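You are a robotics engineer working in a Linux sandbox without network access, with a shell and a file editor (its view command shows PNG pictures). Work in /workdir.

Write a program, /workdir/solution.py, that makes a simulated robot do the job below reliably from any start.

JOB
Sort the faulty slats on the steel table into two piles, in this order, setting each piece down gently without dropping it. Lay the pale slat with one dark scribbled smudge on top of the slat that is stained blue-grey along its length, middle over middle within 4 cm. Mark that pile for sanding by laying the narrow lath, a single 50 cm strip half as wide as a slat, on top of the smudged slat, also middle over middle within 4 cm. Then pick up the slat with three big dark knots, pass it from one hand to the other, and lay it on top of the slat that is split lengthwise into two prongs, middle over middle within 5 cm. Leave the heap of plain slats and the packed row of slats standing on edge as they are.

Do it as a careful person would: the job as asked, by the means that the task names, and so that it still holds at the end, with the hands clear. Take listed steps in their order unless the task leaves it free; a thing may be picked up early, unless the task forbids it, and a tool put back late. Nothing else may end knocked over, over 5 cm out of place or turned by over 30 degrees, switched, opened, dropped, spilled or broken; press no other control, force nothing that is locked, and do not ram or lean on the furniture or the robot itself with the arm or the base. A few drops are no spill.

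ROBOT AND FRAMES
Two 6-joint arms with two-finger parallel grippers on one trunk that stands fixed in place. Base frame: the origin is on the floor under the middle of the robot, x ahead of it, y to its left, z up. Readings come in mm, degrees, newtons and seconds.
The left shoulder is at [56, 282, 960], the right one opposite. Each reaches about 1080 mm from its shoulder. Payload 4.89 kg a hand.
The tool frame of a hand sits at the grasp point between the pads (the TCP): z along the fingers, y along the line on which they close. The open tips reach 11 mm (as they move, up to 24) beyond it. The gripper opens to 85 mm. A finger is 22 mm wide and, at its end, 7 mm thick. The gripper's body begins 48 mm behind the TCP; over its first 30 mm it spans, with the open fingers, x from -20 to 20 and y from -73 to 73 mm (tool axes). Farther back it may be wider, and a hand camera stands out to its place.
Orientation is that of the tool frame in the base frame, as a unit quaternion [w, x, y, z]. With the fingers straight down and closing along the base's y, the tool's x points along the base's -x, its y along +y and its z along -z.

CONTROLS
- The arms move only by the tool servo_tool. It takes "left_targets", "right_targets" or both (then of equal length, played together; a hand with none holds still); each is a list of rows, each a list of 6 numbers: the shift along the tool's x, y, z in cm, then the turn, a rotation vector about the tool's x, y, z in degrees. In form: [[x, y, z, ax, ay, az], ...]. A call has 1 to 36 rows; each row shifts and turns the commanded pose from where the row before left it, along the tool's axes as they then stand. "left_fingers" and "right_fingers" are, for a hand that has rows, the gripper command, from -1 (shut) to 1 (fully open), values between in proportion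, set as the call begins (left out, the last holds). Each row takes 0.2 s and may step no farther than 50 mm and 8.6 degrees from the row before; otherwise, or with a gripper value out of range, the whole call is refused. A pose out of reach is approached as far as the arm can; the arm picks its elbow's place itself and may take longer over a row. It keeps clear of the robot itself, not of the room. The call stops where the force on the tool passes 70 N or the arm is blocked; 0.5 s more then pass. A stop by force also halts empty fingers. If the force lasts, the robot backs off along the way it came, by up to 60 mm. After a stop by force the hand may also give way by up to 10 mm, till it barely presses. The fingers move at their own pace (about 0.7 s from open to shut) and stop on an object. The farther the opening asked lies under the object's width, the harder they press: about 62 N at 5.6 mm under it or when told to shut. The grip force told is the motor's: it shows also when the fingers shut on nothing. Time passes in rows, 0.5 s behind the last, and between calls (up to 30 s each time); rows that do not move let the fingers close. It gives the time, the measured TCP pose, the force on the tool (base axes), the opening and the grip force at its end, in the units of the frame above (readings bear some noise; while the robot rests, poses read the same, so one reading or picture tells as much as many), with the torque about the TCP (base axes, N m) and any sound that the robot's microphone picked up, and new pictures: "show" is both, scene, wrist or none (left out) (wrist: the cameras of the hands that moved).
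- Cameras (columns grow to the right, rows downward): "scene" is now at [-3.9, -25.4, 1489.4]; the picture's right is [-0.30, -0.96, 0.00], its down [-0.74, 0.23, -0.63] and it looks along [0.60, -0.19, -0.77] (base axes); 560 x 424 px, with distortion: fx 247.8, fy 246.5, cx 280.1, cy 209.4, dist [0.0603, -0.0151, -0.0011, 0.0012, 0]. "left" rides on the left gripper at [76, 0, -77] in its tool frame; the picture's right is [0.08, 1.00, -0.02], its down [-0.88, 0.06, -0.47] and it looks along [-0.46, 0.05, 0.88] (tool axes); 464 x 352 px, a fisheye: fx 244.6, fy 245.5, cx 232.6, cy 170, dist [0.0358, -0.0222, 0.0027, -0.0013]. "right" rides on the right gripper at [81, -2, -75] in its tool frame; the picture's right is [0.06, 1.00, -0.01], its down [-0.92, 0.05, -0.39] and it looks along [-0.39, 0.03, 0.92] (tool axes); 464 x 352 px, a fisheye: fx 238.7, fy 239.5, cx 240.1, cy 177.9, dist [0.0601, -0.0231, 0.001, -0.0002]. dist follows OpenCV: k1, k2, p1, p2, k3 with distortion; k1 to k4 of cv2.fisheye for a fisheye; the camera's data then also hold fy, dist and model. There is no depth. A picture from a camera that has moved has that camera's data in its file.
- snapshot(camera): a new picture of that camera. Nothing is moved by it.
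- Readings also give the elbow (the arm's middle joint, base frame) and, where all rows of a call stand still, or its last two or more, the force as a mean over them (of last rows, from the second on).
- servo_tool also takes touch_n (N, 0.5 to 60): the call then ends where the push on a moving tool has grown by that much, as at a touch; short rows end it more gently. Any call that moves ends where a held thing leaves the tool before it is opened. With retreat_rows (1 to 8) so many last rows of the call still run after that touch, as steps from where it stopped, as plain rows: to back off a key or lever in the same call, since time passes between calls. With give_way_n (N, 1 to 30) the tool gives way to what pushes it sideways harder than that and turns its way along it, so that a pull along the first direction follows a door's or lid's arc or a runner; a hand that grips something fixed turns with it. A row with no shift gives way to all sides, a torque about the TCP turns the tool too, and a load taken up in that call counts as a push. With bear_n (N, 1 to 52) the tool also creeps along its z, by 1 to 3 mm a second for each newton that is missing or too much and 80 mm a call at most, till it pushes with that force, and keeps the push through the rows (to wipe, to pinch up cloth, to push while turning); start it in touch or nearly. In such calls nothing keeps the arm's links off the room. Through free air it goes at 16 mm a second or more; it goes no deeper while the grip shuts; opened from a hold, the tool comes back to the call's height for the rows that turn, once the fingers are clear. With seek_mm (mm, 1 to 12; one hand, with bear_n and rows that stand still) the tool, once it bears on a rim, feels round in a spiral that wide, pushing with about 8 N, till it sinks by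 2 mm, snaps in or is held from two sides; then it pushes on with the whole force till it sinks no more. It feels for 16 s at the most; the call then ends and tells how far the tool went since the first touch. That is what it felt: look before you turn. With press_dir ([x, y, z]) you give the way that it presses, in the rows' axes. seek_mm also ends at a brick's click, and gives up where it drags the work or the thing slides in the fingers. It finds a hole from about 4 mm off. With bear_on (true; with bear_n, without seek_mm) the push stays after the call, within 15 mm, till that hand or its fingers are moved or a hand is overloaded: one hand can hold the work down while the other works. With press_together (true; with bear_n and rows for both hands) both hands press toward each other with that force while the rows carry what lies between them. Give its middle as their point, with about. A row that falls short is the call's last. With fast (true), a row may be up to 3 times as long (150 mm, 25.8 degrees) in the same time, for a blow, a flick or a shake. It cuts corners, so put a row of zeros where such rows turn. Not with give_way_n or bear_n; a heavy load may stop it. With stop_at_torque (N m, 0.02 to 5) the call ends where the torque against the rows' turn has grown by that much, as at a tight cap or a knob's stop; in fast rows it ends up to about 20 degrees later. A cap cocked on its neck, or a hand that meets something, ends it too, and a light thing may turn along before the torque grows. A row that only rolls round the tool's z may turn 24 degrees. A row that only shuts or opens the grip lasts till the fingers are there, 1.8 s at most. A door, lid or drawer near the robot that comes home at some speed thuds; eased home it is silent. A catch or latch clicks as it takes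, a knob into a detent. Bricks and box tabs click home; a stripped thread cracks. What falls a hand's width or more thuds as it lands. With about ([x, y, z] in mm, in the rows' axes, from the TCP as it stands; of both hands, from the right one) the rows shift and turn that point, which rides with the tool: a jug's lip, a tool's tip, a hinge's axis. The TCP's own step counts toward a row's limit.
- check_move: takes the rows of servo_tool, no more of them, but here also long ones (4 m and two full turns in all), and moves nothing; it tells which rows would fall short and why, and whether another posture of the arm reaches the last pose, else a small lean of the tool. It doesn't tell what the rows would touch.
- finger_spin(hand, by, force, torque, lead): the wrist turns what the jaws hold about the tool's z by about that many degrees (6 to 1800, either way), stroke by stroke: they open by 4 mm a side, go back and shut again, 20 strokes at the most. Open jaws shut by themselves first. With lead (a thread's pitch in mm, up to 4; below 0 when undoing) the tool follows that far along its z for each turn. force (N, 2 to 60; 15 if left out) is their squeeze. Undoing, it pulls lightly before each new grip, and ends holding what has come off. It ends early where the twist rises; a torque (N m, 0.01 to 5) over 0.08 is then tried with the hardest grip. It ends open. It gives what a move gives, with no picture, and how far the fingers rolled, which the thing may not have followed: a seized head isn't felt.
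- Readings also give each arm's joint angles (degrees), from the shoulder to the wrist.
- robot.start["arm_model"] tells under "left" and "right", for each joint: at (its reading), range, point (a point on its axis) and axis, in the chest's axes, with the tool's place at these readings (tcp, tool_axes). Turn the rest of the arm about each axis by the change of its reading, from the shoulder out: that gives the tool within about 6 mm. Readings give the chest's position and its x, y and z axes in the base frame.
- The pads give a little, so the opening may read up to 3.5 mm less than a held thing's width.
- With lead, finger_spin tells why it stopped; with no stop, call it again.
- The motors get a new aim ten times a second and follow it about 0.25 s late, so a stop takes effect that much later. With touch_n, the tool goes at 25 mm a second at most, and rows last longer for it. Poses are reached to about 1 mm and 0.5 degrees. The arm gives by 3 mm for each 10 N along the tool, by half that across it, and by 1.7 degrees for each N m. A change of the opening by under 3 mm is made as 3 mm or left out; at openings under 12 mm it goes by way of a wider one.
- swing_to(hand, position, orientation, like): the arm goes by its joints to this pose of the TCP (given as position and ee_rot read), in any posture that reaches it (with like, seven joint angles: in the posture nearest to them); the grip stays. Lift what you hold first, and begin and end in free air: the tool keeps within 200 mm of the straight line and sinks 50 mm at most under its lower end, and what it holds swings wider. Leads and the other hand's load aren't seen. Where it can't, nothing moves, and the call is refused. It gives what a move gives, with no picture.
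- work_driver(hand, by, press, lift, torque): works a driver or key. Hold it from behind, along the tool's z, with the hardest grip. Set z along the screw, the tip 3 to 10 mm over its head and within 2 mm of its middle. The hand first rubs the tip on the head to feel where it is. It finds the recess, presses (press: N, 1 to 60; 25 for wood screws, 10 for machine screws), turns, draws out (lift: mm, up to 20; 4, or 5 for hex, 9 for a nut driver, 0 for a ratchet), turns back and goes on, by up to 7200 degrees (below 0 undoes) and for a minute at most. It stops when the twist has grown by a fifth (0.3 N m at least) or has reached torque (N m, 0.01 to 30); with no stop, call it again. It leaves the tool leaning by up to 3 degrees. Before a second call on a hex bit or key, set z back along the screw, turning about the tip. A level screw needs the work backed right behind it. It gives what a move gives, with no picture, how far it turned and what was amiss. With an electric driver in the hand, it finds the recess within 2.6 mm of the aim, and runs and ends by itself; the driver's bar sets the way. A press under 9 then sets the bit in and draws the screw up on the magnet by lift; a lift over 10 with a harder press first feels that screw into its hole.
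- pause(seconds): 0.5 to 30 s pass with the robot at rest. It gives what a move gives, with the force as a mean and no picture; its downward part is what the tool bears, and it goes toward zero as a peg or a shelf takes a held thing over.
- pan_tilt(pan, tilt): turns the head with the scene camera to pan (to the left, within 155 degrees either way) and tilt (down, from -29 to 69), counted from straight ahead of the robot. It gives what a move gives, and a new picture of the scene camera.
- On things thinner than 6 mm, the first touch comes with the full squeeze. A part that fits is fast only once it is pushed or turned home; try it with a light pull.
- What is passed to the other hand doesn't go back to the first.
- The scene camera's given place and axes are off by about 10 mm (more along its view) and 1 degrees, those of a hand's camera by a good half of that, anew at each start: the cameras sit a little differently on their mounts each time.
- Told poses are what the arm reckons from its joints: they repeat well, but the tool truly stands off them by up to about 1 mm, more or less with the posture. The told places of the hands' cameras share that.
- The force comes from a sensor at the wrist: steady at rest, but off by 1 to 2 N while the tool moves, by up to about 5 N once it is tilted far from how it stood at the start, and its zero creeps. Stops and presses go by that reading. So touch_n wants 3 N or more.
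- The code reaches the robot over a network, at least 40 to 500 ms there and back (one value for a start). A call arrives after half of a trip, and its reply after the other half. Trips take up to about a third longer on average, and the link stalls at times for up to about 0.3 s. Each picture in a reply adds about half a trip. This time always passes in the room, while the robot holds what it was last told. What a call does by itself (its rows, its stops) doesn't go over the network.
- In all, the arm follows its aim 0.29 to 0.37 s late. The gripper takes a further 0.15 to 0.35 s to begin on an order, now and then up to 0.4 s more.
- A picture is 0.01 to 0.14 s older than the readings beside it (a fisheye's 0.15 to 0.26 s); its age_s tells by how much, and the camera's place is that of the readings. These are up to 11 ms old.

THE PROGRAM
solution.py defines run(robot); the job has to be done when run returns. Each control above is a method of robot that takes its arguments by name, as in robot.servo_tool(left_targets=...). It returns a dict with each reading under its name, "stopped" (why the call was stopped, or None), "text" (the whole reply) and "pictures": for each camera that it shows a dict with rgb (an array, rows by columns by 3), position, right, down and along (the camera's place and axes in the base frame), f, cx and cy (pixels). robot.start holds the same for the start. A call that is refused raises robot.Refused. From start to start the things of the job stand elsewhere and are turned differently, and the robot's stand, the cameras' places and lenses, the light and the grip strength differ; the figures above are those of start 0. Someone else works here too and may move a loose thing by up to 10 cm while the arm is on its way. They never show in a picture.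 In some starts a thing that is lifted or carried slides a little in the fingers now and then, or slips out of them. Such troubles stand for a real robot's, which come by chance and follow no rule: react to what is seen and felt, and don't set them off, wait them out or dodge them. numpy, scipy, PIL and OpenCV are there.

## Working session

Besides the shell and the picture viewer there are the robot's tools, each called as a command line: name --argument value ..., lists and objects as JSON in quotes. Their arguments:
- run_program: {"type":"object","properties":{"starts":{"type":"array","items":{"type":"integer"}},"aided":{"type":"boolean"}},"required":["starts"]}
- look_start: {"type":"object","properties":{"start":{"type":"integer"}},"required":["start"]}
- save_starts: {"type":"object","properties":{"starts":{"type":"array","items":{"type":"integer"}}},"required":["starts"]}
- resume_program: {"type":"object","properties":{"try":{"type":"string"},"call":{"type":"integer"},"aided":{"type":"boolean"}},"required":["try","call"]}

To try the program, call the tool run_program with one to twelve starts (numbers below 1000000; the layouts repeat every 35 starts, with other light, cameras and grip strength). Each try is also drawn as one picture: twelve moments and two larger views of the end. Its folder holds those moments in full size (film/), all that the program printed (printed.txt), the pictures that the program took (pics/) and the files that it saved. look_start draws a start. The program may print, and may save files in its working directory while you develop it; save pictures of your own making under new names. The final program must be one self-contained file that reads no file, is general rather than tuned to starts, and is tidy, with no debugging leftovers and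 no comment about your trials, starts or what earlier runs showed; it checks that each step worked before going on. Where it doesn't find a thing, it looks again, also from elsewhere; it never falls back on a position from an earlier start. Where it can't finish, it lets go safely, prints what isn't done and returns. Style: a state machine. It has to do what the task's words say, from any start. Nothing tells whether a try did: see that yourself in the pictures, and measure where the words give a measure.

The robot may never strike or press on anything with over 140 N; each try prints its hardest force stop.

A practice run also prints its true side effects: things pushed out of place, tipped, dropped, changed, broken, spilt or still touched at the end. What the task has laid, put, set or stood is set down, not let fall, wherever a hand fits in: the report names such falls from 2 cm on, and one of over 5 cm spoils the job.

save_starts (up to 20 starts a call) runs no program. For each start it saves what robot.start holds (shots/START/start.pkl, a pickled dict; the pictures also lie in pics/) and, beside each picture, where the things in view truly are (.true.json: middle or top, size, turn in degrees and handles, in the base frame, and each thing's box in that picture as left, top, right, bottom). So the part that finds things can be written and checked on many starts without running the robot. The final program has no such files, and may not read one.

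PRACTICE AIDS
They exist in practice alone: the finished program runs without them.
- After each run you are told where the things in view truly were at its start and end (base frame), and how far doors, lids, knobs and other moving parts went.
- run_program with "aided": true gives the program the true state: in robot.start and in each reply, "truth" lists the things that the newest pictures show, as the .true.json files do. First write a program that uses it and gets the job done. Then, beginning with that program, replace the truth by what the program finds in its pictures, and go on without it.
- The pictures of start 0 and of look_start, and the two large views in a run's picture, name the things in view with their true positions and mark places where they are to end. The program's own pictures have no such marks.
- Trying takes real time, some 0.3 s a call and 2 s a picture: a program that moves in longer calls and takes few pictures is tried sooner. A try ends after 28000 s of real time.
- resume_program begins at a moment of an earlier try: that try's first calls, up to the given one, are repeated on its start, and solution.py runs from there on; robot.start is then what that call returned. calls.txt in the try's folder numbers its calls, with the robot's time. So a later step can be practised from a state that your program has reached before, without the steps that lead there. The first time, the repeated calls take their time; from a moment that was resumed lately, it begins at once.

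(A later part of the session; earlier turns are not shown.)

run_program --starts '[0,1,2,3]' --aided true

```text
start 0: the program ran to its end; ended at 177 s after 100 calls; force stops 0; side effects: none; picture: runs/011_start0/film.png
truly, at the start (base frame, mm): grubby slat middle [877.0, 74.0, 789.0], turned -1.0 degrees; blue-stained slat middle [871.0, 158.0, 786.0], turned 0.0 degrees; narrow lath middle [855.0, -18.0, 787.0], turned -1.0 degrees; slat with big knots middle [878.0, -189.0, 786.0], turned 0.0 degrees; split slat middle [868.0, -109.0, 786.0], turned -1.0 degrees; stacked slat middle [771.0, 273.0, 855.0], turned -1.0 degrees; stacked slat middle [776.0, 292.0, 855.0], turned -1.0 degrees; stacked slat middle [758.0, 313.0, 854.0], turned -1.0 degrees; stacked slat middle [795.0, 253.0, 854.0], turned -1.0 degrees; stacked slat middle [785.0, 332.0, 854.0], turned -1.0 degrees; stacked slat middle [770.0, 352.0, 855.0], turned -1.0 degrees; stacked slat middle [780.0, 372.0, 855.0], turned -1.0 degrees; stacked slat middle [783.0, 391.0, 855.0], turned -1.0 degrees; stacked slat middle [775.0, 312.0, 802.0], turned -1.0 degrees; stacked slat middle [798.0, 253.0, 802.0], turned -1.0 degrees; stacked slat middle [795.0, 292.0, 802.0], turned -1.0 degrees
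truly, at the end (base frame, mm): grubby slat middle [851.0, 158.0, 806.0], turned 0.0 degrees; blue-stained slat middle [871.0, 158.0, 786.0], turned 0.0 degrees; narrow lath middle [829.0, 158.0, 825.0], turned 1.0 degrees; slat with big knots middle [863.0, -109.0, 806.0], turned 178.0 degrees; split slat middle [868.0, -109.0, 786.0], turned -1.0 degrees; short wide slat middle [718.0, 600.0, 890.0], turned 11.0 degrees; stacked slat middle [780.0, 411.0, 855.0], turned -1.0 degrees; stacked slat middle [770.0, 352.0, 855.0], turned -1.0 degrees; stacked slat middle [783.0, 391.0, 855.0], turned -1.0 degrees; stacked slat middle [758.0, 313.0, 854.0], turned -1.0 degrees; stacked slat middle [780.0, 372.0, 855.0], turned -1.0 degrees; short wooden slat middle [702.0, 653.0, 903.0], turned 11.0 degrees; stacked slat middle [785.0, 332.0, 854.0], turned -1.0 degrees; stacked slat middle [789.0, 509.0, 854.0], turned -1.0 degrees; stacked slat middle [805.0, 449.0, 854.0], turned -1.0 degrees; stacked slat middle [803.0, 469.0, 854.0], turned -1.0 degrees
CASE [('base', 'smudged', 60, 0, 0), ('base', 'lath', 0, 25, 0), ('base', 'knotty', 30, -60, 8)]
Done: the smudged slat on the blue-stained slat.
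Done: the lath on the smudged slat.
Done: the slat with three knots on the split slat.

start 1: the program ran to its end; ended at 377 s after 185 calls; force stops 0; side effects: none; picture: runs/011_start1/film.png
truly, at the start (base frame, mm): grubby slat middle [872.0, -7.0, 776.0], turned 0.0 degrees; blue-stained slat middle [870.0, 82.0, 774.0], turned 3.0 degrees; narrow lath middle [848.0, -81.0, 775.0], turned -2.0 degrees; slat with big knots middle [868.0, -250.0, 774.0], turned 0.0 degrees; split slat middle [858.0, -163.0, 774.0], turned 0.0 degrees; stacked slat middle [770.0, 207.0, 842.0], turned -2.0 degrees; stacked slat middle [757.0, 247.0, 841.0], turned -2.0 degrees; stacked slat middle [775.0, 226.0, 841.0], turned -2.0 degrees; stacked slat middle [790.0, 183.0, 841.0], turned -4.0 degrees; stacked slat middle [770.0, 285.0, 841.0], turned -2.0 degrees; stacked slat middle [785.0, 265.0, 841.0], turned -2.0 degrees; stacked slat middle [775.0, 246.0, 789.0], turned -2.0 degrees; stacked slat middle [781.0, 304.0, 841.0], turned -2.0 degrees; stacked slat middle [793.0, 182.0, 789.0], turned -4.0 degrees; stacked slat middle [793.0, 225.0, 789.0], turned -2.0 degrees; stacked slat middle [783.0, 324.0, 842.0], turned -2.0 degrees
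truly, at the end (base frame, mm): grubby slat middle [849.0, 83.0, 793.0], turned 3.0 degrees; blue-stained slat middle [870.0, 83.0, 774.0], turned 3.0 degrees; narrow lath middle [826.0, 83.0, 812.0], turned 3.0 degrees; slat with big knots middle [843.0, -165.0, 793.0], turned 179.0 degrees; split slat middle [858.0, -163.0, 774.0], turned 0.0 degrees; short wide slat middle [723.0, 530.0, 876.0], turned 11.0 degrees; short wooden slat middle [707.0, 582.0, 889.0], turned 11.0 degrees; stacked slat middle [791.0, 440.0, 841.0], turned -2.0 degrees; stacked slat middle [781.0, 343.0, 841.0], turned -2.0 degrees; stacked slat middle [798.0, 459.0, 841.0], turned -2.0 degrees; stacked slat middle [783.0, 324.0, 842.0], turned -2.0 degrees; stacked slat middle [796.0, 478.0, 841.0], turned -2.0 degrees; stacked slat middle [805.0, 400.0, 841.0], turned -2.0 degrees; stacked slat middle [781.0, 304.0, 841.0], turned -2.0 degrees; stacked slat middle [806.0, 380.0, 841.0], turned -2.0 degrees; stacked slat middle [770.0, 285.0, 841.0], turned -2.0 degrees
CASE [('piece', 'smudged', 50, 0, 0), ('piece', 'lath', 0, 40, 0), ('piece', 'knotty', 60, -50, 10), ('slide', 'smudged', 30), ('slide', 'lath', 25), ('slide', 'knotty', 40)]
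APPROACH: the smudged slat was moved
APPROACH: the lath was moved
APPROACH: the slat with three knots was moved
Done: the smudged slat on the blue-stained slat.
Done: the lath on the smudged slat.
Done: the slat with three knots on the split slat.

start 2: the program ran to its end; ended at 475 s after 227 calls; force stops 0; side effects: none; picture: runs/011_start2/film.png
truly, at the start (base frame, mm): grubby slat middle [825.0, 72.0, 787.0], turned -1.0 degrees; blue-stained slat middle [809.0, 155.0, 785.0], turned 1.0 degrees; narrow lath middle [798.0, -23.0, 786.0], turned 0.0 degrees; slat with big knots middle [810.0, -200.0, 785.0], turned 2.0 degrees; split slat middle [804.0, -108.0, 786.0], turned 3.0 degrees; stacked slat middle [707.0, 265.0, 854.0], turned 0.0 degrees; stacked slat middle [692.0, 304.0, 853.0], turned 0.0 degrees; stacked slat middle [711.0, 284.0, 853.0], turned 0.0 degrees; stacked slat middle [731.0, 246.0, 853.0], turned 0.0 degrees; stacked slat middle [703.0, 344.0, 853.0], turned 0.0 degrees; stacked slat middle [719.0, 324.0, 853.0], turned 0.0 degrees; stacked slat middle [713.0, 364.0, 854.0], turned 0.0 degrees; stacked slat middle [715.0, 384.0, 854.0], turned 0.0 degrees; stacked slat middle [710.0, 304.0, 801.0], turned 0.0 degrees; stacked slat middle [734.0, 246.0, 801.0], turned 0.0 degrees; stacked slat middle [712.0, 403.0, 854.0], turned 0.0 degrees
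truly, at the end (base frame, mm): grubby slat middle [790.0, 155.0, 805.0], turned 1.0 degrees; blue-stained slat middle [809.0, 159.0, 785.0], turned 1.0 degrees; narrow lath middle [648.0, 154.0, 829.0], turned 1.0 degrees; slat with big knots middle [791.0, -112.0, 806.0], turned -177.0 degrees; split slat middle [798.0, -87.0, 787.0], turned 11.0 degrees; short wide slat middle [645.0, 590.0, 889.0], turned 13.0 degrees; stacked slat middle [712.0, 403.0, 854.0], turned 0.0 degrees; stacked slat middle [715.0, 384.0, 854.0], turned 0.0 degrees; stacked slat middle [703.0, 344.0, 853.0], turned 0.0 degrees; stacked slat middle [713.0, 364.0, 854.0], turned 0.0 degrees; stacked slat middle [692.0, 304.0, 853.0], turned 0.0 degrees; stacked slat middle [736.0, 442.0, 853.0], turned 0.0 degrees; stacked slat middle [718.0, 502.0, 853.0], turned 0.0 degrees; stacked slat middle [733.0, 462.0, 853.0], turned 0.0 degrees; stacked slat middle [719.0, 324.0, 853.0], turned 0.0 degrees; short wooden slat middle [627.0, 643.0, 902.0], turned 13.0 degrees
CASE [('drop', 'smudged', 0, -38, 0), ('drop', 'lath', -60, -90, 12), ('dropgiver', 'knotty', -95, 0, 90)]
CARRY: the smudged slat has slipped out of the fingers
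CARRY: the lath has slipped out of the fingers
INSPECT: the lath isn't where it was
Not found: the lath.
HAND_OVER: the slat with three knots has slipped out of the fingers
Done: the smudged slat on the blue-stained slat.
Not done: the lath on the smudged slat.
Done: the slat with three knots on the split slat.

start 3: the program ran to its end; ended at 349 s after 196 calls; force stops 0; side effects: none; picture: runs/011_start3/film.png
truly, at the start (base frame, mm): grubby slat middle [848.0, 43.0, 788.0], turned -4.0 degrees; blue-stained slat middle [856.0, 125.0, 785.0], turned -3.0 degrees; narrow lath middle [829.0, -53.0, 786.0], turned -3.0 degrees; slat with big knots middle [845.0, -221.0, 785.0], turned -3.0 degrees; split slat middle [839.0, -135.0, 785.0], turned 0.0 degrees; stacked slat middle [744.0, 280.0, 853.0], turned -3.0 degrees; stacked slat middle [758.0, 319.0, 854.0], turned -3.0 degrees; stacked slat middle [762.0, 259.0, 854.0], turned -3.0 degrees; stacked slat middle [757.0, 240.0, 854.0], turned -3.0 degrees; stacked slat middle [772.0, 299.0, 853.0], turned -3.0 degrees; stacked slat middle [769.0, 338.0, 854.0], turned -3.0 degrees; stacked slat middle [772.0, 358.0, 854.0], turned -3.0 degrees; stacked slat middle [770.0, 377.0, 854.0], turned -3.0 degrees; stacked slat middle [780.0, 219.0, 853.0], turned -3.0 degrees; stacked slat middle [762.0, 279.0, 801.0], turned -3.0 degrees; stacked slat middle [809.0, 394.0, 853.0], turned -3.0 degrees
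truly, at the end (base frame, mm): grubby slat middle [838.0, 117.0, 805.0], turned 0.0 degrees; blue-stained slat middle [856.0, 125.0, 785.0], turned -3.0 degrees; narrow lath middle [818.0, 120.0, 829.0], turned 0.0 degrees; slat with big knots middle [822.0, -134.0, 805.0], turned 179.0 degrees; split slat middle [838.0, -136.0, 785.0], turned 0.0 degrees; short wide slat middle [716.0, 569.0, 889.0], turned 9.0 degrees; short wooden slat middle [701.0, 622.0, 902.0], turned 9.0 degrees; stacked slat middle [770.0, 377.0, 854.0], turned -3.0 degrees; stacked slat middle [773.0, 358.0, 854.0], turned -3.0 degrees; stacked slat middle [758.0, 320.0, 854.0], turned -3.0 degrees; stacked slat middle [769.0, 338.0, 854.0], turned -3.0 degrees; stacked slat middle [744.0, 280.0, 853.0], turned -3.0 degrees; stacked slat middle [783.0, 475.0, 853.0], turned -3.0 degrees; stacked slat middle [796.0, 435.0, 853.0], turned -3.0 degrees; stacked slat middle [797.0, 415.0, 853.0], turned -3.0 degrees; stacked slat middle [772.0, 299.0, 853.0], turned -3.0 degrees
CASE [('drop', 'smudged', 0, -12, 3), ('drop', 'lath', 0, -30, 0), ('drop', 'knotty', -60, 0, -55)]
CARRY: the smudged slat has slipped out of the fingers
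CARRY: the lath has slipped out of the fingers
INSPECT: the lath isn't where it was
Not found: the lath.
CARRY: the slat with three knots has slipped out of the fingers
Done: the smudged slat on the blue-stained slat.
Not done: the lath on the smudged slat.
Done: the slat with three knots on the split slat.
```

```bash
cd /workdir; grep -- '^--' runs/011_start2/trace.txt | python3 -c "
import sys,re
for l in sys.stdin:
    m=re.findall(r\"'(lath|knotty|split)': (\[.*?\])\",l); print(l.split()[1],*[a[:2]+b for a,b in sorted(m)],end=' ; ' if not m else '\n')
"; python3 - <<'E'
import sys; sys.path.insert(0,'/workdir/dev')
from common import *
log=pickle.load(open('/workdir/runs/011_start2/log.pkl','rb'))
print([(i,e[0]) for i,e in enumerate(log) if 'survey' not in e[0]])
E
```

```text
survey ; inspect kn[811.5, -200.9, 795.0, 1.7] la[800.5, -23.1, 794.0, 0.2] sp[806.3, -110.3, 795.0, 2.5]
plan ; approach kn[811.5, -200.9, 795.0, 1.7] la[800.5, -23.1, 794.0, 0.2] sp[806.3, -110.3, 795.0, 2.5]
feel_table ; grasp ; recover ; inspect kn[811.5, -200.9, 797.0, 1.7] la[800.5, -23.1, 796.0, 0.2] sp[806.3, -110.3, 797.0, 2.5]
plan ; pull_free ; inspect kn[811.5, -200.9, 797.0, 1.7] la[800.5, -23.1, 796.0, 0.2] sp[806.3, -110.3, 797.0, 2.5]
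plan ; approach kn[811.5, -200.9, 797.0, 1.7] la[800.5, -23.1, 796.0, 0.2] sp[806.3, -110.3, 797.0, 2.5]
grasp ; carry ; set_down kn[811.5, -200.9, 797.0, 1.7] la[800.5, -23.1, 796.0, 0.2] sp[806.3, -110.3, 797.0, 2.5]
inspect kn[811.5, -200.9, 797.0, 1.7] la[800.5, -23.1, 796.0, 0.2] sp[806.3, -110.3, 797.0, 2.5]
inspect kn[811.5, -200.9, 797.0, 1.7] la[800.5, -23.1, 796.0, 0.2] sp[806.3, -110.3, 797.0, 2.5]
plan ; approach kn[811.5, -200.9, 797.0, 1.7] la[796.6, -20.4, 796.0, 0.4] sp[806.3, -110.3, 797.0, 2.5]
grasp ; recover ; inspect kn[811.5, -200.9, 797.0, 1.7] la[710.1, 65.4, 796.0, 13.4] sp[806.3, -110.3, 797.0, 2.5]
plan ; approach kn[811.5, -200.9, 797.0, 1.7] la[713.1, 81.5, 796.0, 4.5] sp[806.3, -110.3, 797.0, 2.5]
grasp ; carry ; set_down kn[811.5, -200.9, 797.0, 1.7] la[713.2, 80.9, 796.0, 4.5] sp[806.3, -110.3, 797.0, 2.5]
inspect kn[811.5, -200.9, 797.0, 1.7] la[766.6, 157.1, 836.0, 1.5] sp[806.3, -110.3, 797.0, 2.5]
plan ; approach kn[811.5, -200.9, 797.0, 1.7] la[831.2, 138.8, 836.0, 1.5] sp[806.3, -110.3, 797.0, 2.5]
grasp ; carry ; set_down kn[811.5, -200.9, 797.0, 1.7] la[831.2, 138.8, 836.0, 1.5] sp[806.3, -110.3, 797.0, 2.5]
inspect kn[811.5, -200.9, 797.0, 1.7] la[766.6, 157.1, 836.0, 1.5] sp[806.3, -110.3, 797.0, 2.5]
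plan ; approach kn[811.5, -200.9, 797.0, 1.7] la[822.9, 146.6, 836.0, 1.5] sp[806.3, -110.3, 797.0, 2.5]
grasp ; carry ; set_down kn[811.5, -200.9, 797.0, 1.7] la[822.9, 146.6, 836.0, 1.5] sp[806.3, -110.3, 797.0, 2.5]
inspect kn[811.5, -200.9, 797.0, 1.7] la[766.6, 157.1, 836.0, 1.5] sp[806.3, -110.3, 797.0, 2.5]
recover ; survey ; give_up ; inspect kn[811.5, -200.9, 797.0, 1.7] la[886.4, 168.3, 836.0, 1.5] sp[806.3, -110.3, 797.0, 2.5]
plan ; approach kn[811.1, -200.8, 797.0, 1.7] la[886.4, 168.3, 836.0, 1.5] sp[806.1, -110.2, 797.0, 2.4]
grasp ; recover ; inspect kn[698.0, -114.7, 817.0, 92.5] la[886.4, 168.3, 836.0, 1.5] sp[806.1, -110.2, 797.0, 2.4]
plan ; approach kn[687.3, -114.2, 817.0, 96.8] la[886.4, 168.3, 836.0, 1.5] sp[806.1, -110.2, 797.0, 2.4]
grasp ; hand_over ; carry ; set_down kn[687.3, -114.2, 817.0, 96.8] la[886.4, 168.3, 836.0, 1.5] sp[806.1, -110.2, 797.0, 2.4]
inspect kn[792.1, -110.8, 817.0, 2.4] la[886.4, 168.3, 836.0, 1.5] sp[806.1, -110.2, 797.0, 2.4]
finish kn[792.5, -113.5, 817.0, 2.3] la[886.4, 168.3, 836.0, 1.5] sp[806.1, -110.2, 797.0, 2.4]
[(6, '13 inspect smudged'), (7, '15 plan smudged'), (8, '17 approach smudged'), (9, '19 approach smudged'), (10, '35 inspect smudged'), (11, '42 inspect smudged'), (12, '44 plan smudged'), (13, '46 approach smudged'), (14, '48 approach smudged'), (15, '55 carry smudged'), (16, '62 inspect smudged'), (17, '64 inspect lath'), (18, '66 plan lath'), (19, '68 approach lath'), (20, '70 approach lath'), (21, '84 inspect lath'), (22, '86 plan lath'), (23, '88 approach lath'), (24, '90 approach lath'), (25, '97 carry lath'), (26, '104 inspect lath'), (27, '106 inspect lath'), (28, '108 inspect lath'), (29, '110 inspect lath'), (30, '119 carry lath'), (31, '126 inspect lath'), (32, '128 inspect lath'), (33, '130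 inspect lath'), (34, '139 carry lath'), (35, '146 inspect lath'), (36, '148 inspect lath'), (37, '150 inspect lath'), (38, '152 inspect lath'), (53, '178 inspect knotty'), (54, '180 plan knotty'), (55, '182 approach knotty'), (56, '184 approach knotty'), (57, '197 inspect knotty'), (58, '204 hand_over knotty'), (59, '207 hand_over knotty'), (60, '215 hand_over knotty'), (61, '226 inspect knotty')]
```

```bash
cd /workdir && ls . dev runs && cat dev/build.sh && cat dev/p1_geom.py
```

```text
.:
dev
pics
runs
shots
solution.py
start0

dev:
a.png
aided.py
b.png
build.sh
cam.py
cases.py
chk.py
common.py
m1.py
m2.py
mont.py
p1_geom.py
p2_vision.py
p3_ctrl.py
p3_old.py
p4_log.py
p5_hook.py
p6_cases.py
t1.py
t10.py
t2.py
t3.py
t4.py
t5.py
t6.py
t7.py
t8.py
t9.py
v1.py
v2.py

runs:
002_start0
003_start0
004_start1
004_start10
004_start11
004_start12
004_start2
004_start3
004_start4
004_start5
004_start6
004_start7
004_start8
004_start9
005_start13
005_start15
006_start14
006_start16
006_start17
006_start18
006_start19
006_start35
006_start36
006_start37
008_start38
008_start39
008_start40
008_start41
008_start42
008_start43
008_start44
008_start45
010_start46
010_start47
010_start48
010_start49
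011_start0
011_start1
011_start2
011_start3
cd /workdir; cat dev/p1_geom.py dev/p2_vision.py dev/p3_ctrl.py "$@" > solution.py; python3 -c "import solution"; python3 -m pyflakes solution.py 2>/dev/null
"""Sort the faulty slats on the steel table into two piles.

The hand cameras find the slats and tell them apart by their faults, heights
are felt by touch, and a state machine (Sorter) checks each step before it
goes on. Lengths are in mm and angles in degrees, in the robot's base frame.
"""
from collections import Counter
from dataclasses import dataclass, replace
from enum import Enum, auto
from itertools import combinations, product

import cv2
import numpy as np
from scipy import ndimage
from scipy.spatial.transform import Rotation

UP = np.array([0.0, 0.0, 1.0])
HANDS = ("left", "right")
SIDE = {"left": 1, "right": -1}
OTHER = {"left": "right", "right": "left"}
WIDE_OPEN = 85.0

# Usual length, width and thickness; the pictures give the true ones.
SLAT_SIZE = (420.0, 57.0, 20.0)
LATH_SIZE = (500.0, 28.0, 19.0)


# ------------------------------------------------------------------ geometry

def heading(yaw):
    """The level unit vector that points along this yaw."""
    return np.array([np.cos(np.radians(yaw)), np.sin(np.radians(yaw)), 0.0])


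def fold(angle):
    """The angle of a line, brought into -90 to 90 degrees."""
    return (angle + 90.0) % 180.0 - 90.0


def at_height(point, z):
    return np.array([point[0], point[1], z])


def tool_axes(yaw, pitch):
    """Fingers down and closing across yaw, their tips leaning ahead by pitch."""
    turn = Rotation.from_euler("ZY", [yaw, -pitch], degrees=True).as_matrix()
    return turn @ np.diag([-1.0, 1.0, -1.0])


def finger_reach(opening):
    """How far the tips, which swing on links, stand beyond the TCP."""
    link = 57.0
    return np.sqrt(link ** 2 - (opening / 2 - 5.3) ** 2) - 32.2


def tip_depth(opening, pitch):
    """How far the lowest corner of the fingers lies under the TCP."""
    lean = np.radians(pitch)
    return finger_reach(opening) * np.cos(lean) + 11.0 * abs(np.sin(lean))


def gripper_parts(opening):
    """Corners of convex parts that enclose the gripper, in the tool's frame."""
    inner, tip = opening / 2, finger_reach(opening)
    pad = [(12, inner, tip), (12, inner + 9, tip), (12, inner, tip - 42), (12, inner + 16, tip - 42)]
    link = [(16, inner + 4, tip - 42), (16, inner + 32, tip - 42), (20, 74, -78), (20, 10, -78)]
    parts = [[(a * x, side * y, z) for x, y, z in part for a in (-1, 1)]
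             for part in (pad, link) for side in (-1, 1)]
    parts.append(list(product((-30, 30), (-30, 30), (-66, -78))))
    return [np.array(part, float) for part in parts]


@dataclass(frozen=True)
class Slat:
    """A level slat; x, y and top give the middle of its upper face."""
    x: float
    y: float
    top: float
    yaw: float
    length: float
    width: float
    thick: float

    @property
    def middle(self):
        return np.array([self.x, self.y, self.top])

    def point(self, along, across=0.0, up=0.0):
        """Base-frame points for places given in the slat's own frame."""
        local = np.stack(np.broadcast_arrays(along, across, up), axis=-1)
        return self.middle + local @ np.array([heading(self.yaw), heading(self.yaw + 90), UP])

    def local(self, points):
        """Along and across coordinates of base-frame points."""
        offset = points - self.middle
        return offset @ heading(self.yaw), offset @ heading(self.yaw + 90)

    def shifted(self, along=0.0, across=0.0, turn=0.0):
        x, y, _ = self.point(along, across)
        return replace(self, x=x, y=y, yaw=self.yaw + turn)

    def facing(self, hand):
        """The same slat, its yaw pointing away from that hand's shoulder."""
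        bearing = -25.0 * SIDE[hand]
        return replace(self, yaw=bearing + fold(self.yaw - bearing))

    def corners(self, margin=0.0):
        a, b = self.length / 2 + margin, self.width / 2 + margin
        return np.array([self.point(*p) for p in product((-a, a), (-b, b), (0, -self.thick))])

    def distance(self, points):
        """Level distance of points from the slat's outline, below 0 inside it."""
        along, across = self.local(points)
        return np.maximum(abs(along) - self.length / 2, abs(across) - self.width / 2)

    def gap(self, other):
        """Level distance between the two middles."""
        return float(np.hypot(self.x - other.x, self.y - other.y))
```

```bash
cd /workdir && cat dev/p2_vision.py
```

```text
# -------------------------------------------------------------------- vision

class View:
    """A hand camera's picture, to be sampled at points of the base frame."""

    def __init__(self, picture, position, axes, opening, mount_error):
        self.picture = picture
        self.position, self.axes, self.opening = position, axes, opening
        self.eye = np.asarray(picture["position"], float) + axes @ mount_error
        self.frame = np.array([picture["right"], picture["down"], picture["along"]], float)
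        rgb = np.asarray(picture["rgb"], np.float32)
        self.colour = np.log(cv2.GaussianBlur(rgb, (0, 0), 0.7) + 12)
        rows, columns = np.indices(rgb.shape[:2])
        off_axis = np.hypot(columns - picture["cx"], rows - picture["cy"]) / picture["f"]
        self.clear = (off_axis < 1.02).astype(np.uint8)
        for part in gripper_parts(opening):
            self.hide(position + part @ axes.T, border=7)

    def project(self, points):
        """Pixels of base-frame points in the fisheye picture."""
        camera = self.picture
        x, y, z = np.moveaxis((points - self.eye) @ self.frame.T, -1, 0)
        radius = np.hypot(x, y) + 1e-9
        angle = np.minimum(np.arctan2(radius, z), 1.4)
        scale = angle * np.polyval([*camera["dist"][3::-1], 1.0], angle ** 2) / radius
        pixels = [camera["cx"] + camera["f"] * x * scale, camera["cy"] + camera["fy"] * y * scale]
        return np.stack(pixels, axis=-1).astype(np.float32)

    def hide(self, corners, border=1):
        """Ignore the part of the picture that a convex body covers."""
        share = np.linspace(0, 1, 24)[:, None]
        for a, b, c in combinations(corners, 3):
            rim = np.vstack([a + (b - a) * share, b + (c - b) * share, c + (a - c) * share])
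            outline = [self.project(rim).round().astype(np.int32)]
            cv2.fillPoly(self.clear, outline, 0)
            cv2.polylines(self.clear, outline, True, 0, 2 * border)

    def sample(self, points):
        """Log colours on a grid of points, and which of them are in sight."""
        pixels = self.project(points)
        colour = cv2.remap(self.colour, pixels, None, cv2.INTER_LINEAR, borderMode=cv2.BORDER_REPLICATE)
        return colour, cv2.remap(self.clear, pixels, None, cv2.INTER_NEAREST) > 0

    def shows(self, point):
        return bool(self.sample(point[None, None])[1].all())

    def strip(self, slat, along, across):
        """The picture laid out in the plane of a slat's upper face."""
        return self.sample(slat.point(along[:, None], across[None, :]))

    def outline(self, slat, side, across=0.0):
        """Where a long side meets the background in such a strip, side face included."""
        edge = across + side * slat.width / 2
        beyond = np.maximum(side * (slat.local(self.eye)[1] - edge), 0.0)
        return edge + side * beyond * slat.thick / (self.eye[2] - slat.top + slat.thick)


def mount_error(views):
    """How far a camera sits off its told place, judged by the dark fingertips.

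    The views are of one hand, all with the same opening. Returns tool axes.
    """
    first = views[0]
    inner, tip = first.opening / 2, finger_reach(first.opening)
    edges = [((-11, inner, tip - 30), (-11, inner, tip - 2), (0, -0.7, 0)),
             ((-9, inner, tip), (9, inner, tip), (0, -0.5, 0.5)),
             ((11, inner + 1, tip), (11, inner + 6, tip), (0.5, 0, 0.5))]
    mirrors = np.array([(1, 1, 1), (1, -1, 1)])
    rim = np.vstack([np.linspace(a, b, 8) * m for a, b, _ in edges for m in mirrors])
    outward = np.vstack([np.tile(out * m, (8, 1)) for _, _, out in edges for m in mirrors])
    brightness = np.mean([view.colour.mean(axis=2) for view in views], axis=0)

    def seen_at(points):
        pixels = first.project(first.position + points @ first.axes.T)
        return cv2.remap(brightness, pixels, None, cv2.INTER_LINEAR, borderMode=cv2.BORDER_REPLICATE)

    error = np.zeros(3)
    for steps in (np.arange(-15, 16.0), np.linspace(-1.5, 1.5, 13)):
        trials = error + np.array(list(product(steps, steps, 1.7 * steps))) @ first.frame @ first.axes
        points = rim - trials[:, None]
        contrast = seen_at(points + outward) - seen_at(points - outward)
        error = trials[contrast.mean(axis=1).argmax()]
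    return error


def warmth(colour):
    """Red over blue: low on steel, middling on blue stain, high on wood."""
    return colour[..., 0] - colour[..., 2]


def rise(values, seen, reach, axis):
    """The change of values over twice reach samples, and where it is in sight."""
    change = np.roll(values, -reach, axis) - np.roll(values, reach, axis)
    return change, ndimage.minimum_filter1d(seen, 2 * reach + 1, axis, mode="constant")


def support(change, seen, full):
    """Votes for an edge: 1 where it shows, below 0 where it lacks, 0 if hidden."""
    return np.where(seen, np.clip(2 * change / full - 0.7, -0.7, 1.0), 0.0).astype(np.float32)


def side_votes(step, seen):
    """Votes for a slat's side, which is warmer than steel and paler than the floor."""
    contrast = np.maximum(warmth(step), 0.4 * step[..., 0])
    return 0.75 * support(contrast, seen, 0.12) + 0.25 * support(contrast, seen, 0.8)


def stereo_height(pairs):
    """The height at which the edges between wood and steel agree in pairs of views."""
    heights = np.arange(620.0, 940.0, 3.0)
    agreement = np.zeros(len(heights))
    along, across = np.arange(40.0, 400.0, 6.0), np.arange(-160.0, 160.0, 2.0)
    for (i, height), pair in product(enumerate(heights), pairs):
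        x, y, _ = (pair[0].eye + pair[1].eye) / 2
        slopes = []
        for view in pair:
            colour, seen = view.strip(Slat(x, y, height, 0.0, *SLAT_SIZE), along, across)
            slopes.append(np.multiply(*rise(warmth(colour), seen, 2, 1)))
        agreement[i] += np.sum(slopes[0] * slopes[1])
    return heights[agreement.argmax()]


def search(view, guess, along_range, across_range, turns, least=150.0):
    """Places round a guess where the outline of such a slat shows, best first.

    Returns (score, slat) pairs; the score is about the length of outline seen.
    """
    du, dv = 4.0, 2.0
    half = int(round(guess.length / 2 / du))
    rows = half + int(along_range / du) + 3
    columns = int((across_range + guess.width / 2 + 30) / dv)
    along, across = np.arange(-rows, rows + 1) * du, np.arange(-columns, columns + 1) * dv
    middles_u = np.flatnonzero(abs(along) <= along_range)
    middles_v = np.flatnonzero(abs(across) <= across_range)
    scores = np.zeros((len(turns), len(middles_u), len(middles_v)), np.float32)
    for score, turn in zip(scores, turns):
        frame = replace(guess, yaw=guess.yaw + turn)
        colour, seen = view.strip(frame, along, across)
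        sides, sides_seen = rise(ndimage.uniform_filter1d(colour, 3, 0), seen, 2, 1)
        ends, ends_seen = rise(colour[..., 0], seen, 2, 0)
        for side in (-1, 1):
            votes = side_votes(-side * sides, sides_seen)
            line = ndimage.uniform_filter1d(votes, 2 * half + 1, 0) * guess.length
            column = np.round(view.outline(frame, side, across[middles_v]) / dv).astype(int) + columns
            score += line[np.ix_(middles_u, np.clip(column, 0, 2 * columns))]
            votes = support(-side * ends, ends_seen, 0.3)
            line = ndimage.uniform_filter1d(votes, int(guess.width / dv), 1) * guess.width
            score += line[np.ix_(middles_u + side * half, middles_v)]
    peaks = np.argwhere((scores == ndimage.maximum_filter(scores, (5, 15, 7))) & (scores > least))
    found = []
    for t, u, v in sorted(peaks, key=lambda peak: -scores[tuple(peak)]):
        slat = replace(guess, yaw=guess.yaw + turns[t]).shifted(along[middles_u[u]], across[middles_v[v]])
        if all(other.distance(slat.middle) > 0 for _, other in found):
            found.append((float(scores[t, u, v]), slat))
    return found


def fit_edge(view, slat, side):
    """Slope and offset of one long edge against where it is expected, or None."""
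    along = np.arange(-slat.length / 2 + 10, slat.length / 2 - 10, 4.0)
    offsets = np.arange(-11.0, 11.1, 0.5)
    colour, seen = view.strip(slat, along, view.outline(slat, side) + offsets)
    slope = -side * ndimage.gaussian_filter(warmth(colour), (1, 3), order=(0, 1), mode="nearest")
    seen = seen[:, 10:-10].all(axis=1)
    good = seen & (slope.max(axis=1) > 0.006) & (slope.sum(axis=1) > 0.08)
    if good.sum() < 20:
        return None
    u, v = along[good], offsets[slope.argmax(axis=1)][good]
    miss = v - np.median(v)
    for _ in range(8):
        line = np.polyfit(u, v, 1, w=1 / np.hypot(1.0, miss))
        miss = v - np.polyval(line, u)
    return line if (abs(miss) < 2.5).sum() >= max(20, 0.3 * seen.sum()) else None


def fit_sides(view, slat):
    """The slat fitted to those long edges that show against the steel, or None."""
    lines = [line for line in (fit_edge(view, slat, side) for side in (-1, 1)) if line is not None]
    if not lines:
        return None
    slope, offset = np.mean(lines, axis=0)
    return slat.shifted(0.0, offset, np.degrees(slope))


def side_profile(view, slat, along):
    """How well both long edges show at each place along the slat."""
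    votes = []
    for side in (-1, 1):
        colour, seen = view.strip(slat, along, view.outline(slat, side) - side * np.arange(-6.0, 7.0))
        step = colour[:, 8:].mean(axis=1) - colour[:, :5].mean(axis=1)
        votes.append(side_votes(step, seen.all(axis=1)))
    return (np.min(votes, axis=0) + np.mean(votes, axis=0)) / 2


def fit_ends(view, slat):
    """The slat moved along itself to where its ends show; the nearer end counts more."""
    reach = int(slat.length / 2) + 120
    along = np.arange(-reach, reach + 1.0)
    sides = np.cumsum(side_profile(view, slat, along))
    colour, seen = view.strip(slat, along, np.linspace(-0.35, 0.35, 9) * slat.width)
    step, seen = rise(ndimage.gaussian_filter1d(colour, 3, 0), seen, 4, 0)
    near, far = ((seen * np.tanh(2 * np.maximum(s * step[..., 0], s * warmth(step)))).mean(axis=1)
                 for s in (1, -1))
    stretch = (along[None, :] - along[:, None]) / slat.length - 1
    score = (sides + 90 * far)[None, :] - (sides - 90 * near)[:, None] - 10 * (stretch / 0.05) ** 2
    ends = np.array(np.unravel_index(score.argmax(), score.shape))
    distances = np.linalg.norm(slat.point(along[ends]) - view.eye, axis=1)
    weights = (seen[ends].mean(axis=1) + 1e-3) / distances ** 4
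    return slat.shifted(np.average(along[ends] + [slat.length / 2, -slat.length / 2], weights=weights))


def woodiness(view, slat, along, across):
    """A strip that is near 0 on steel and near 1 on bare wood, and what is in sight."""
    around, seen = view.strip(slat, np.arange(-150.0, 200.0, 5.0), np.arange(-200.0, 200.0, 4.0))
    cold, warm = np.percentile(warmth(around[seen] if seen.any() else around), (8, 92))
    colour, seen = view.strip(slat, along, across)
    return (warmth(colour) - cold) / max(warm - cold, 0.1), seen


def count_knots(tint):
    """Big, roundish, dark red spots on a face sampled at 2 mm by 1 mm."""
    spots, _ = ndimage.label(ndimage.binary_opening(tint[..., 1] < -0.27, np.ones((4, 8))))
    count = 0
    for label, (rows, columns) in enumerate(ndimage.find_objects(spots), 1):
        length, width = 2 * (rows.stop - rows.start), columns.stop - columns.start
        count += length < min(70, 3 * width) and warmth(tint[spots == label]).mean() > 0.02
    return count


def identify(view, slat):
    """Which of the job's pieces this is, going by its upper face; else None."""
    along = np.arange(-slat.length / 2 + 12, slat.length / 2 - 12, 2.0)
    across = np.arange(-slat.width / 2 + 6, slat.width / 2 - 5.9)
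    face, seen = view.strip(slat, along, across)
    rows = seen.all(axis=1)
    if rows.mean() < 0.2:
        return None
    face, along = face[rows], along[rows]
    wood = np.median(woodiness(view, slat, along, across)[0], axis=0)
    if slat.width < 0.75 * SLAT_SIZE[1]:
        beside = np.array([view.outline(slat, side) + 9 * side for side in (-1, 1)])
        flanks, seen = woodiness(view, slat, along, beside)
        alone = np.all((seen & (flanks < 0.45)).sum(axis=0) > 0.3 * seen.sum(axis=0) - 5)
        return "lath" if alone and np.median(wood) > 0.6 else None
    if np.percentile(wood, 20) > 0.18 and np.percentile(wood, 70) < 0.65:
        return "blue"
    if np.percentile(wood, 20) < 0.6:
        return None
    tint = face - ndimage.median_filter(np.percentile(face, 80, axis=1), (31, 1))[:, None]
    knots = count_knots(tint)
    if knots >= 2:
        return "knotty"
    lines = ndimage.median_filter(tint[..., 1], (25, 1))
    crack = (np.minimum(lines[:, :-14], lines[:, 14:]) - lines[:, 7:-7]).max(axis=1)
    if np.percentile(crack, 65) > 0.11:
        return "split"
    patches = ndimage.uniform_filter(tint, (25, 16, 1))[:, 10:-10].reshape(-1, 3)
    darkest = patches[patches[:, 1].argmin()]
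    grey_patch = darkest[1] < -0.12 and warmth(darkest) < -0.2 * darkest[1]
    return "smudged" if grey_patch and not knots else None


def spot(view, guess, along_range, across_range, turn_range):
    """The job's pieces that show round a guess, as (kind, score, slat), best first."""
    turns = np.arange(-turn_range, turn_range + 0.1, 1.5)
    found = []
    for score, slat in search(view, guess, along_range, across_range, turns)[:12]:
        slat = fit_sides(view, slat)
        if slat:
            slat = fit_ends(view, slat)
            kind = identify(view, slat)
            # The lath bears no mark, so much of its outline has to show.
            if kind and (kind != "lath" or score > 0.8 * slat.length):
                found.append((kind, score, slat))
    return found


def find(view, kind, known):
    """The piece of that kind at or near its known place, or None."""
    return next((slat for name, _, slat in spot(view, known, 120, 130, 30) if name == kind), None)


def find_overhang(view, lath):
    """The lath on its pile, going by the end that sticks out; or None."""
    reach = lath.length / 2 - 26  # to a 40 mm stretch that begins just inside the end
    found = search(view, replace(lath.shifted(-reach), length=40.0), 60, 24, [0.0], least=40.0)
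    return replace(found[0][1].shifted(reach), length=lath.length) if found else None


def knot_pattern(view, slat):
    """The red marks on a held slat, as a unit vector: like patterns have a product near 1."""
    colour, seen = view.strip(slat, np.arange(-120.0, 100.0, 2.0), np.arange(7 - slat.width / 2, slat.width / 2 - 7))
    redness = colour[..., 0] - colour[..., 1]
    pattern = (ndimage.gaussian_filter(redness, 2) - ndimage.gaussian_filter(redness, 8)) * seen
    return pattern.ravel() / np.linalg.norm(pattern)


def free_width(view, slat, side, along, table):
    """How far from the slat's axis the bare steel reaches on one side."""
    across = np.arange(slat.width / 2 + 8, 140.0)
    stretch = along + np.arange(-30.0, 31.0, 3.0)
    wood, seen = woodiness(view, replace(slat, top=table), stretch, side * across)
    steel = np.median(wood, axis=0) < 0.3
    if not steel[:20].any():
        return slat.width / 2
    taken = ~steel & seen.all(axis=0) & (across > across[steel.argmax()])
    return across[taken.argmax()] if taken.any() else across[-1]
```

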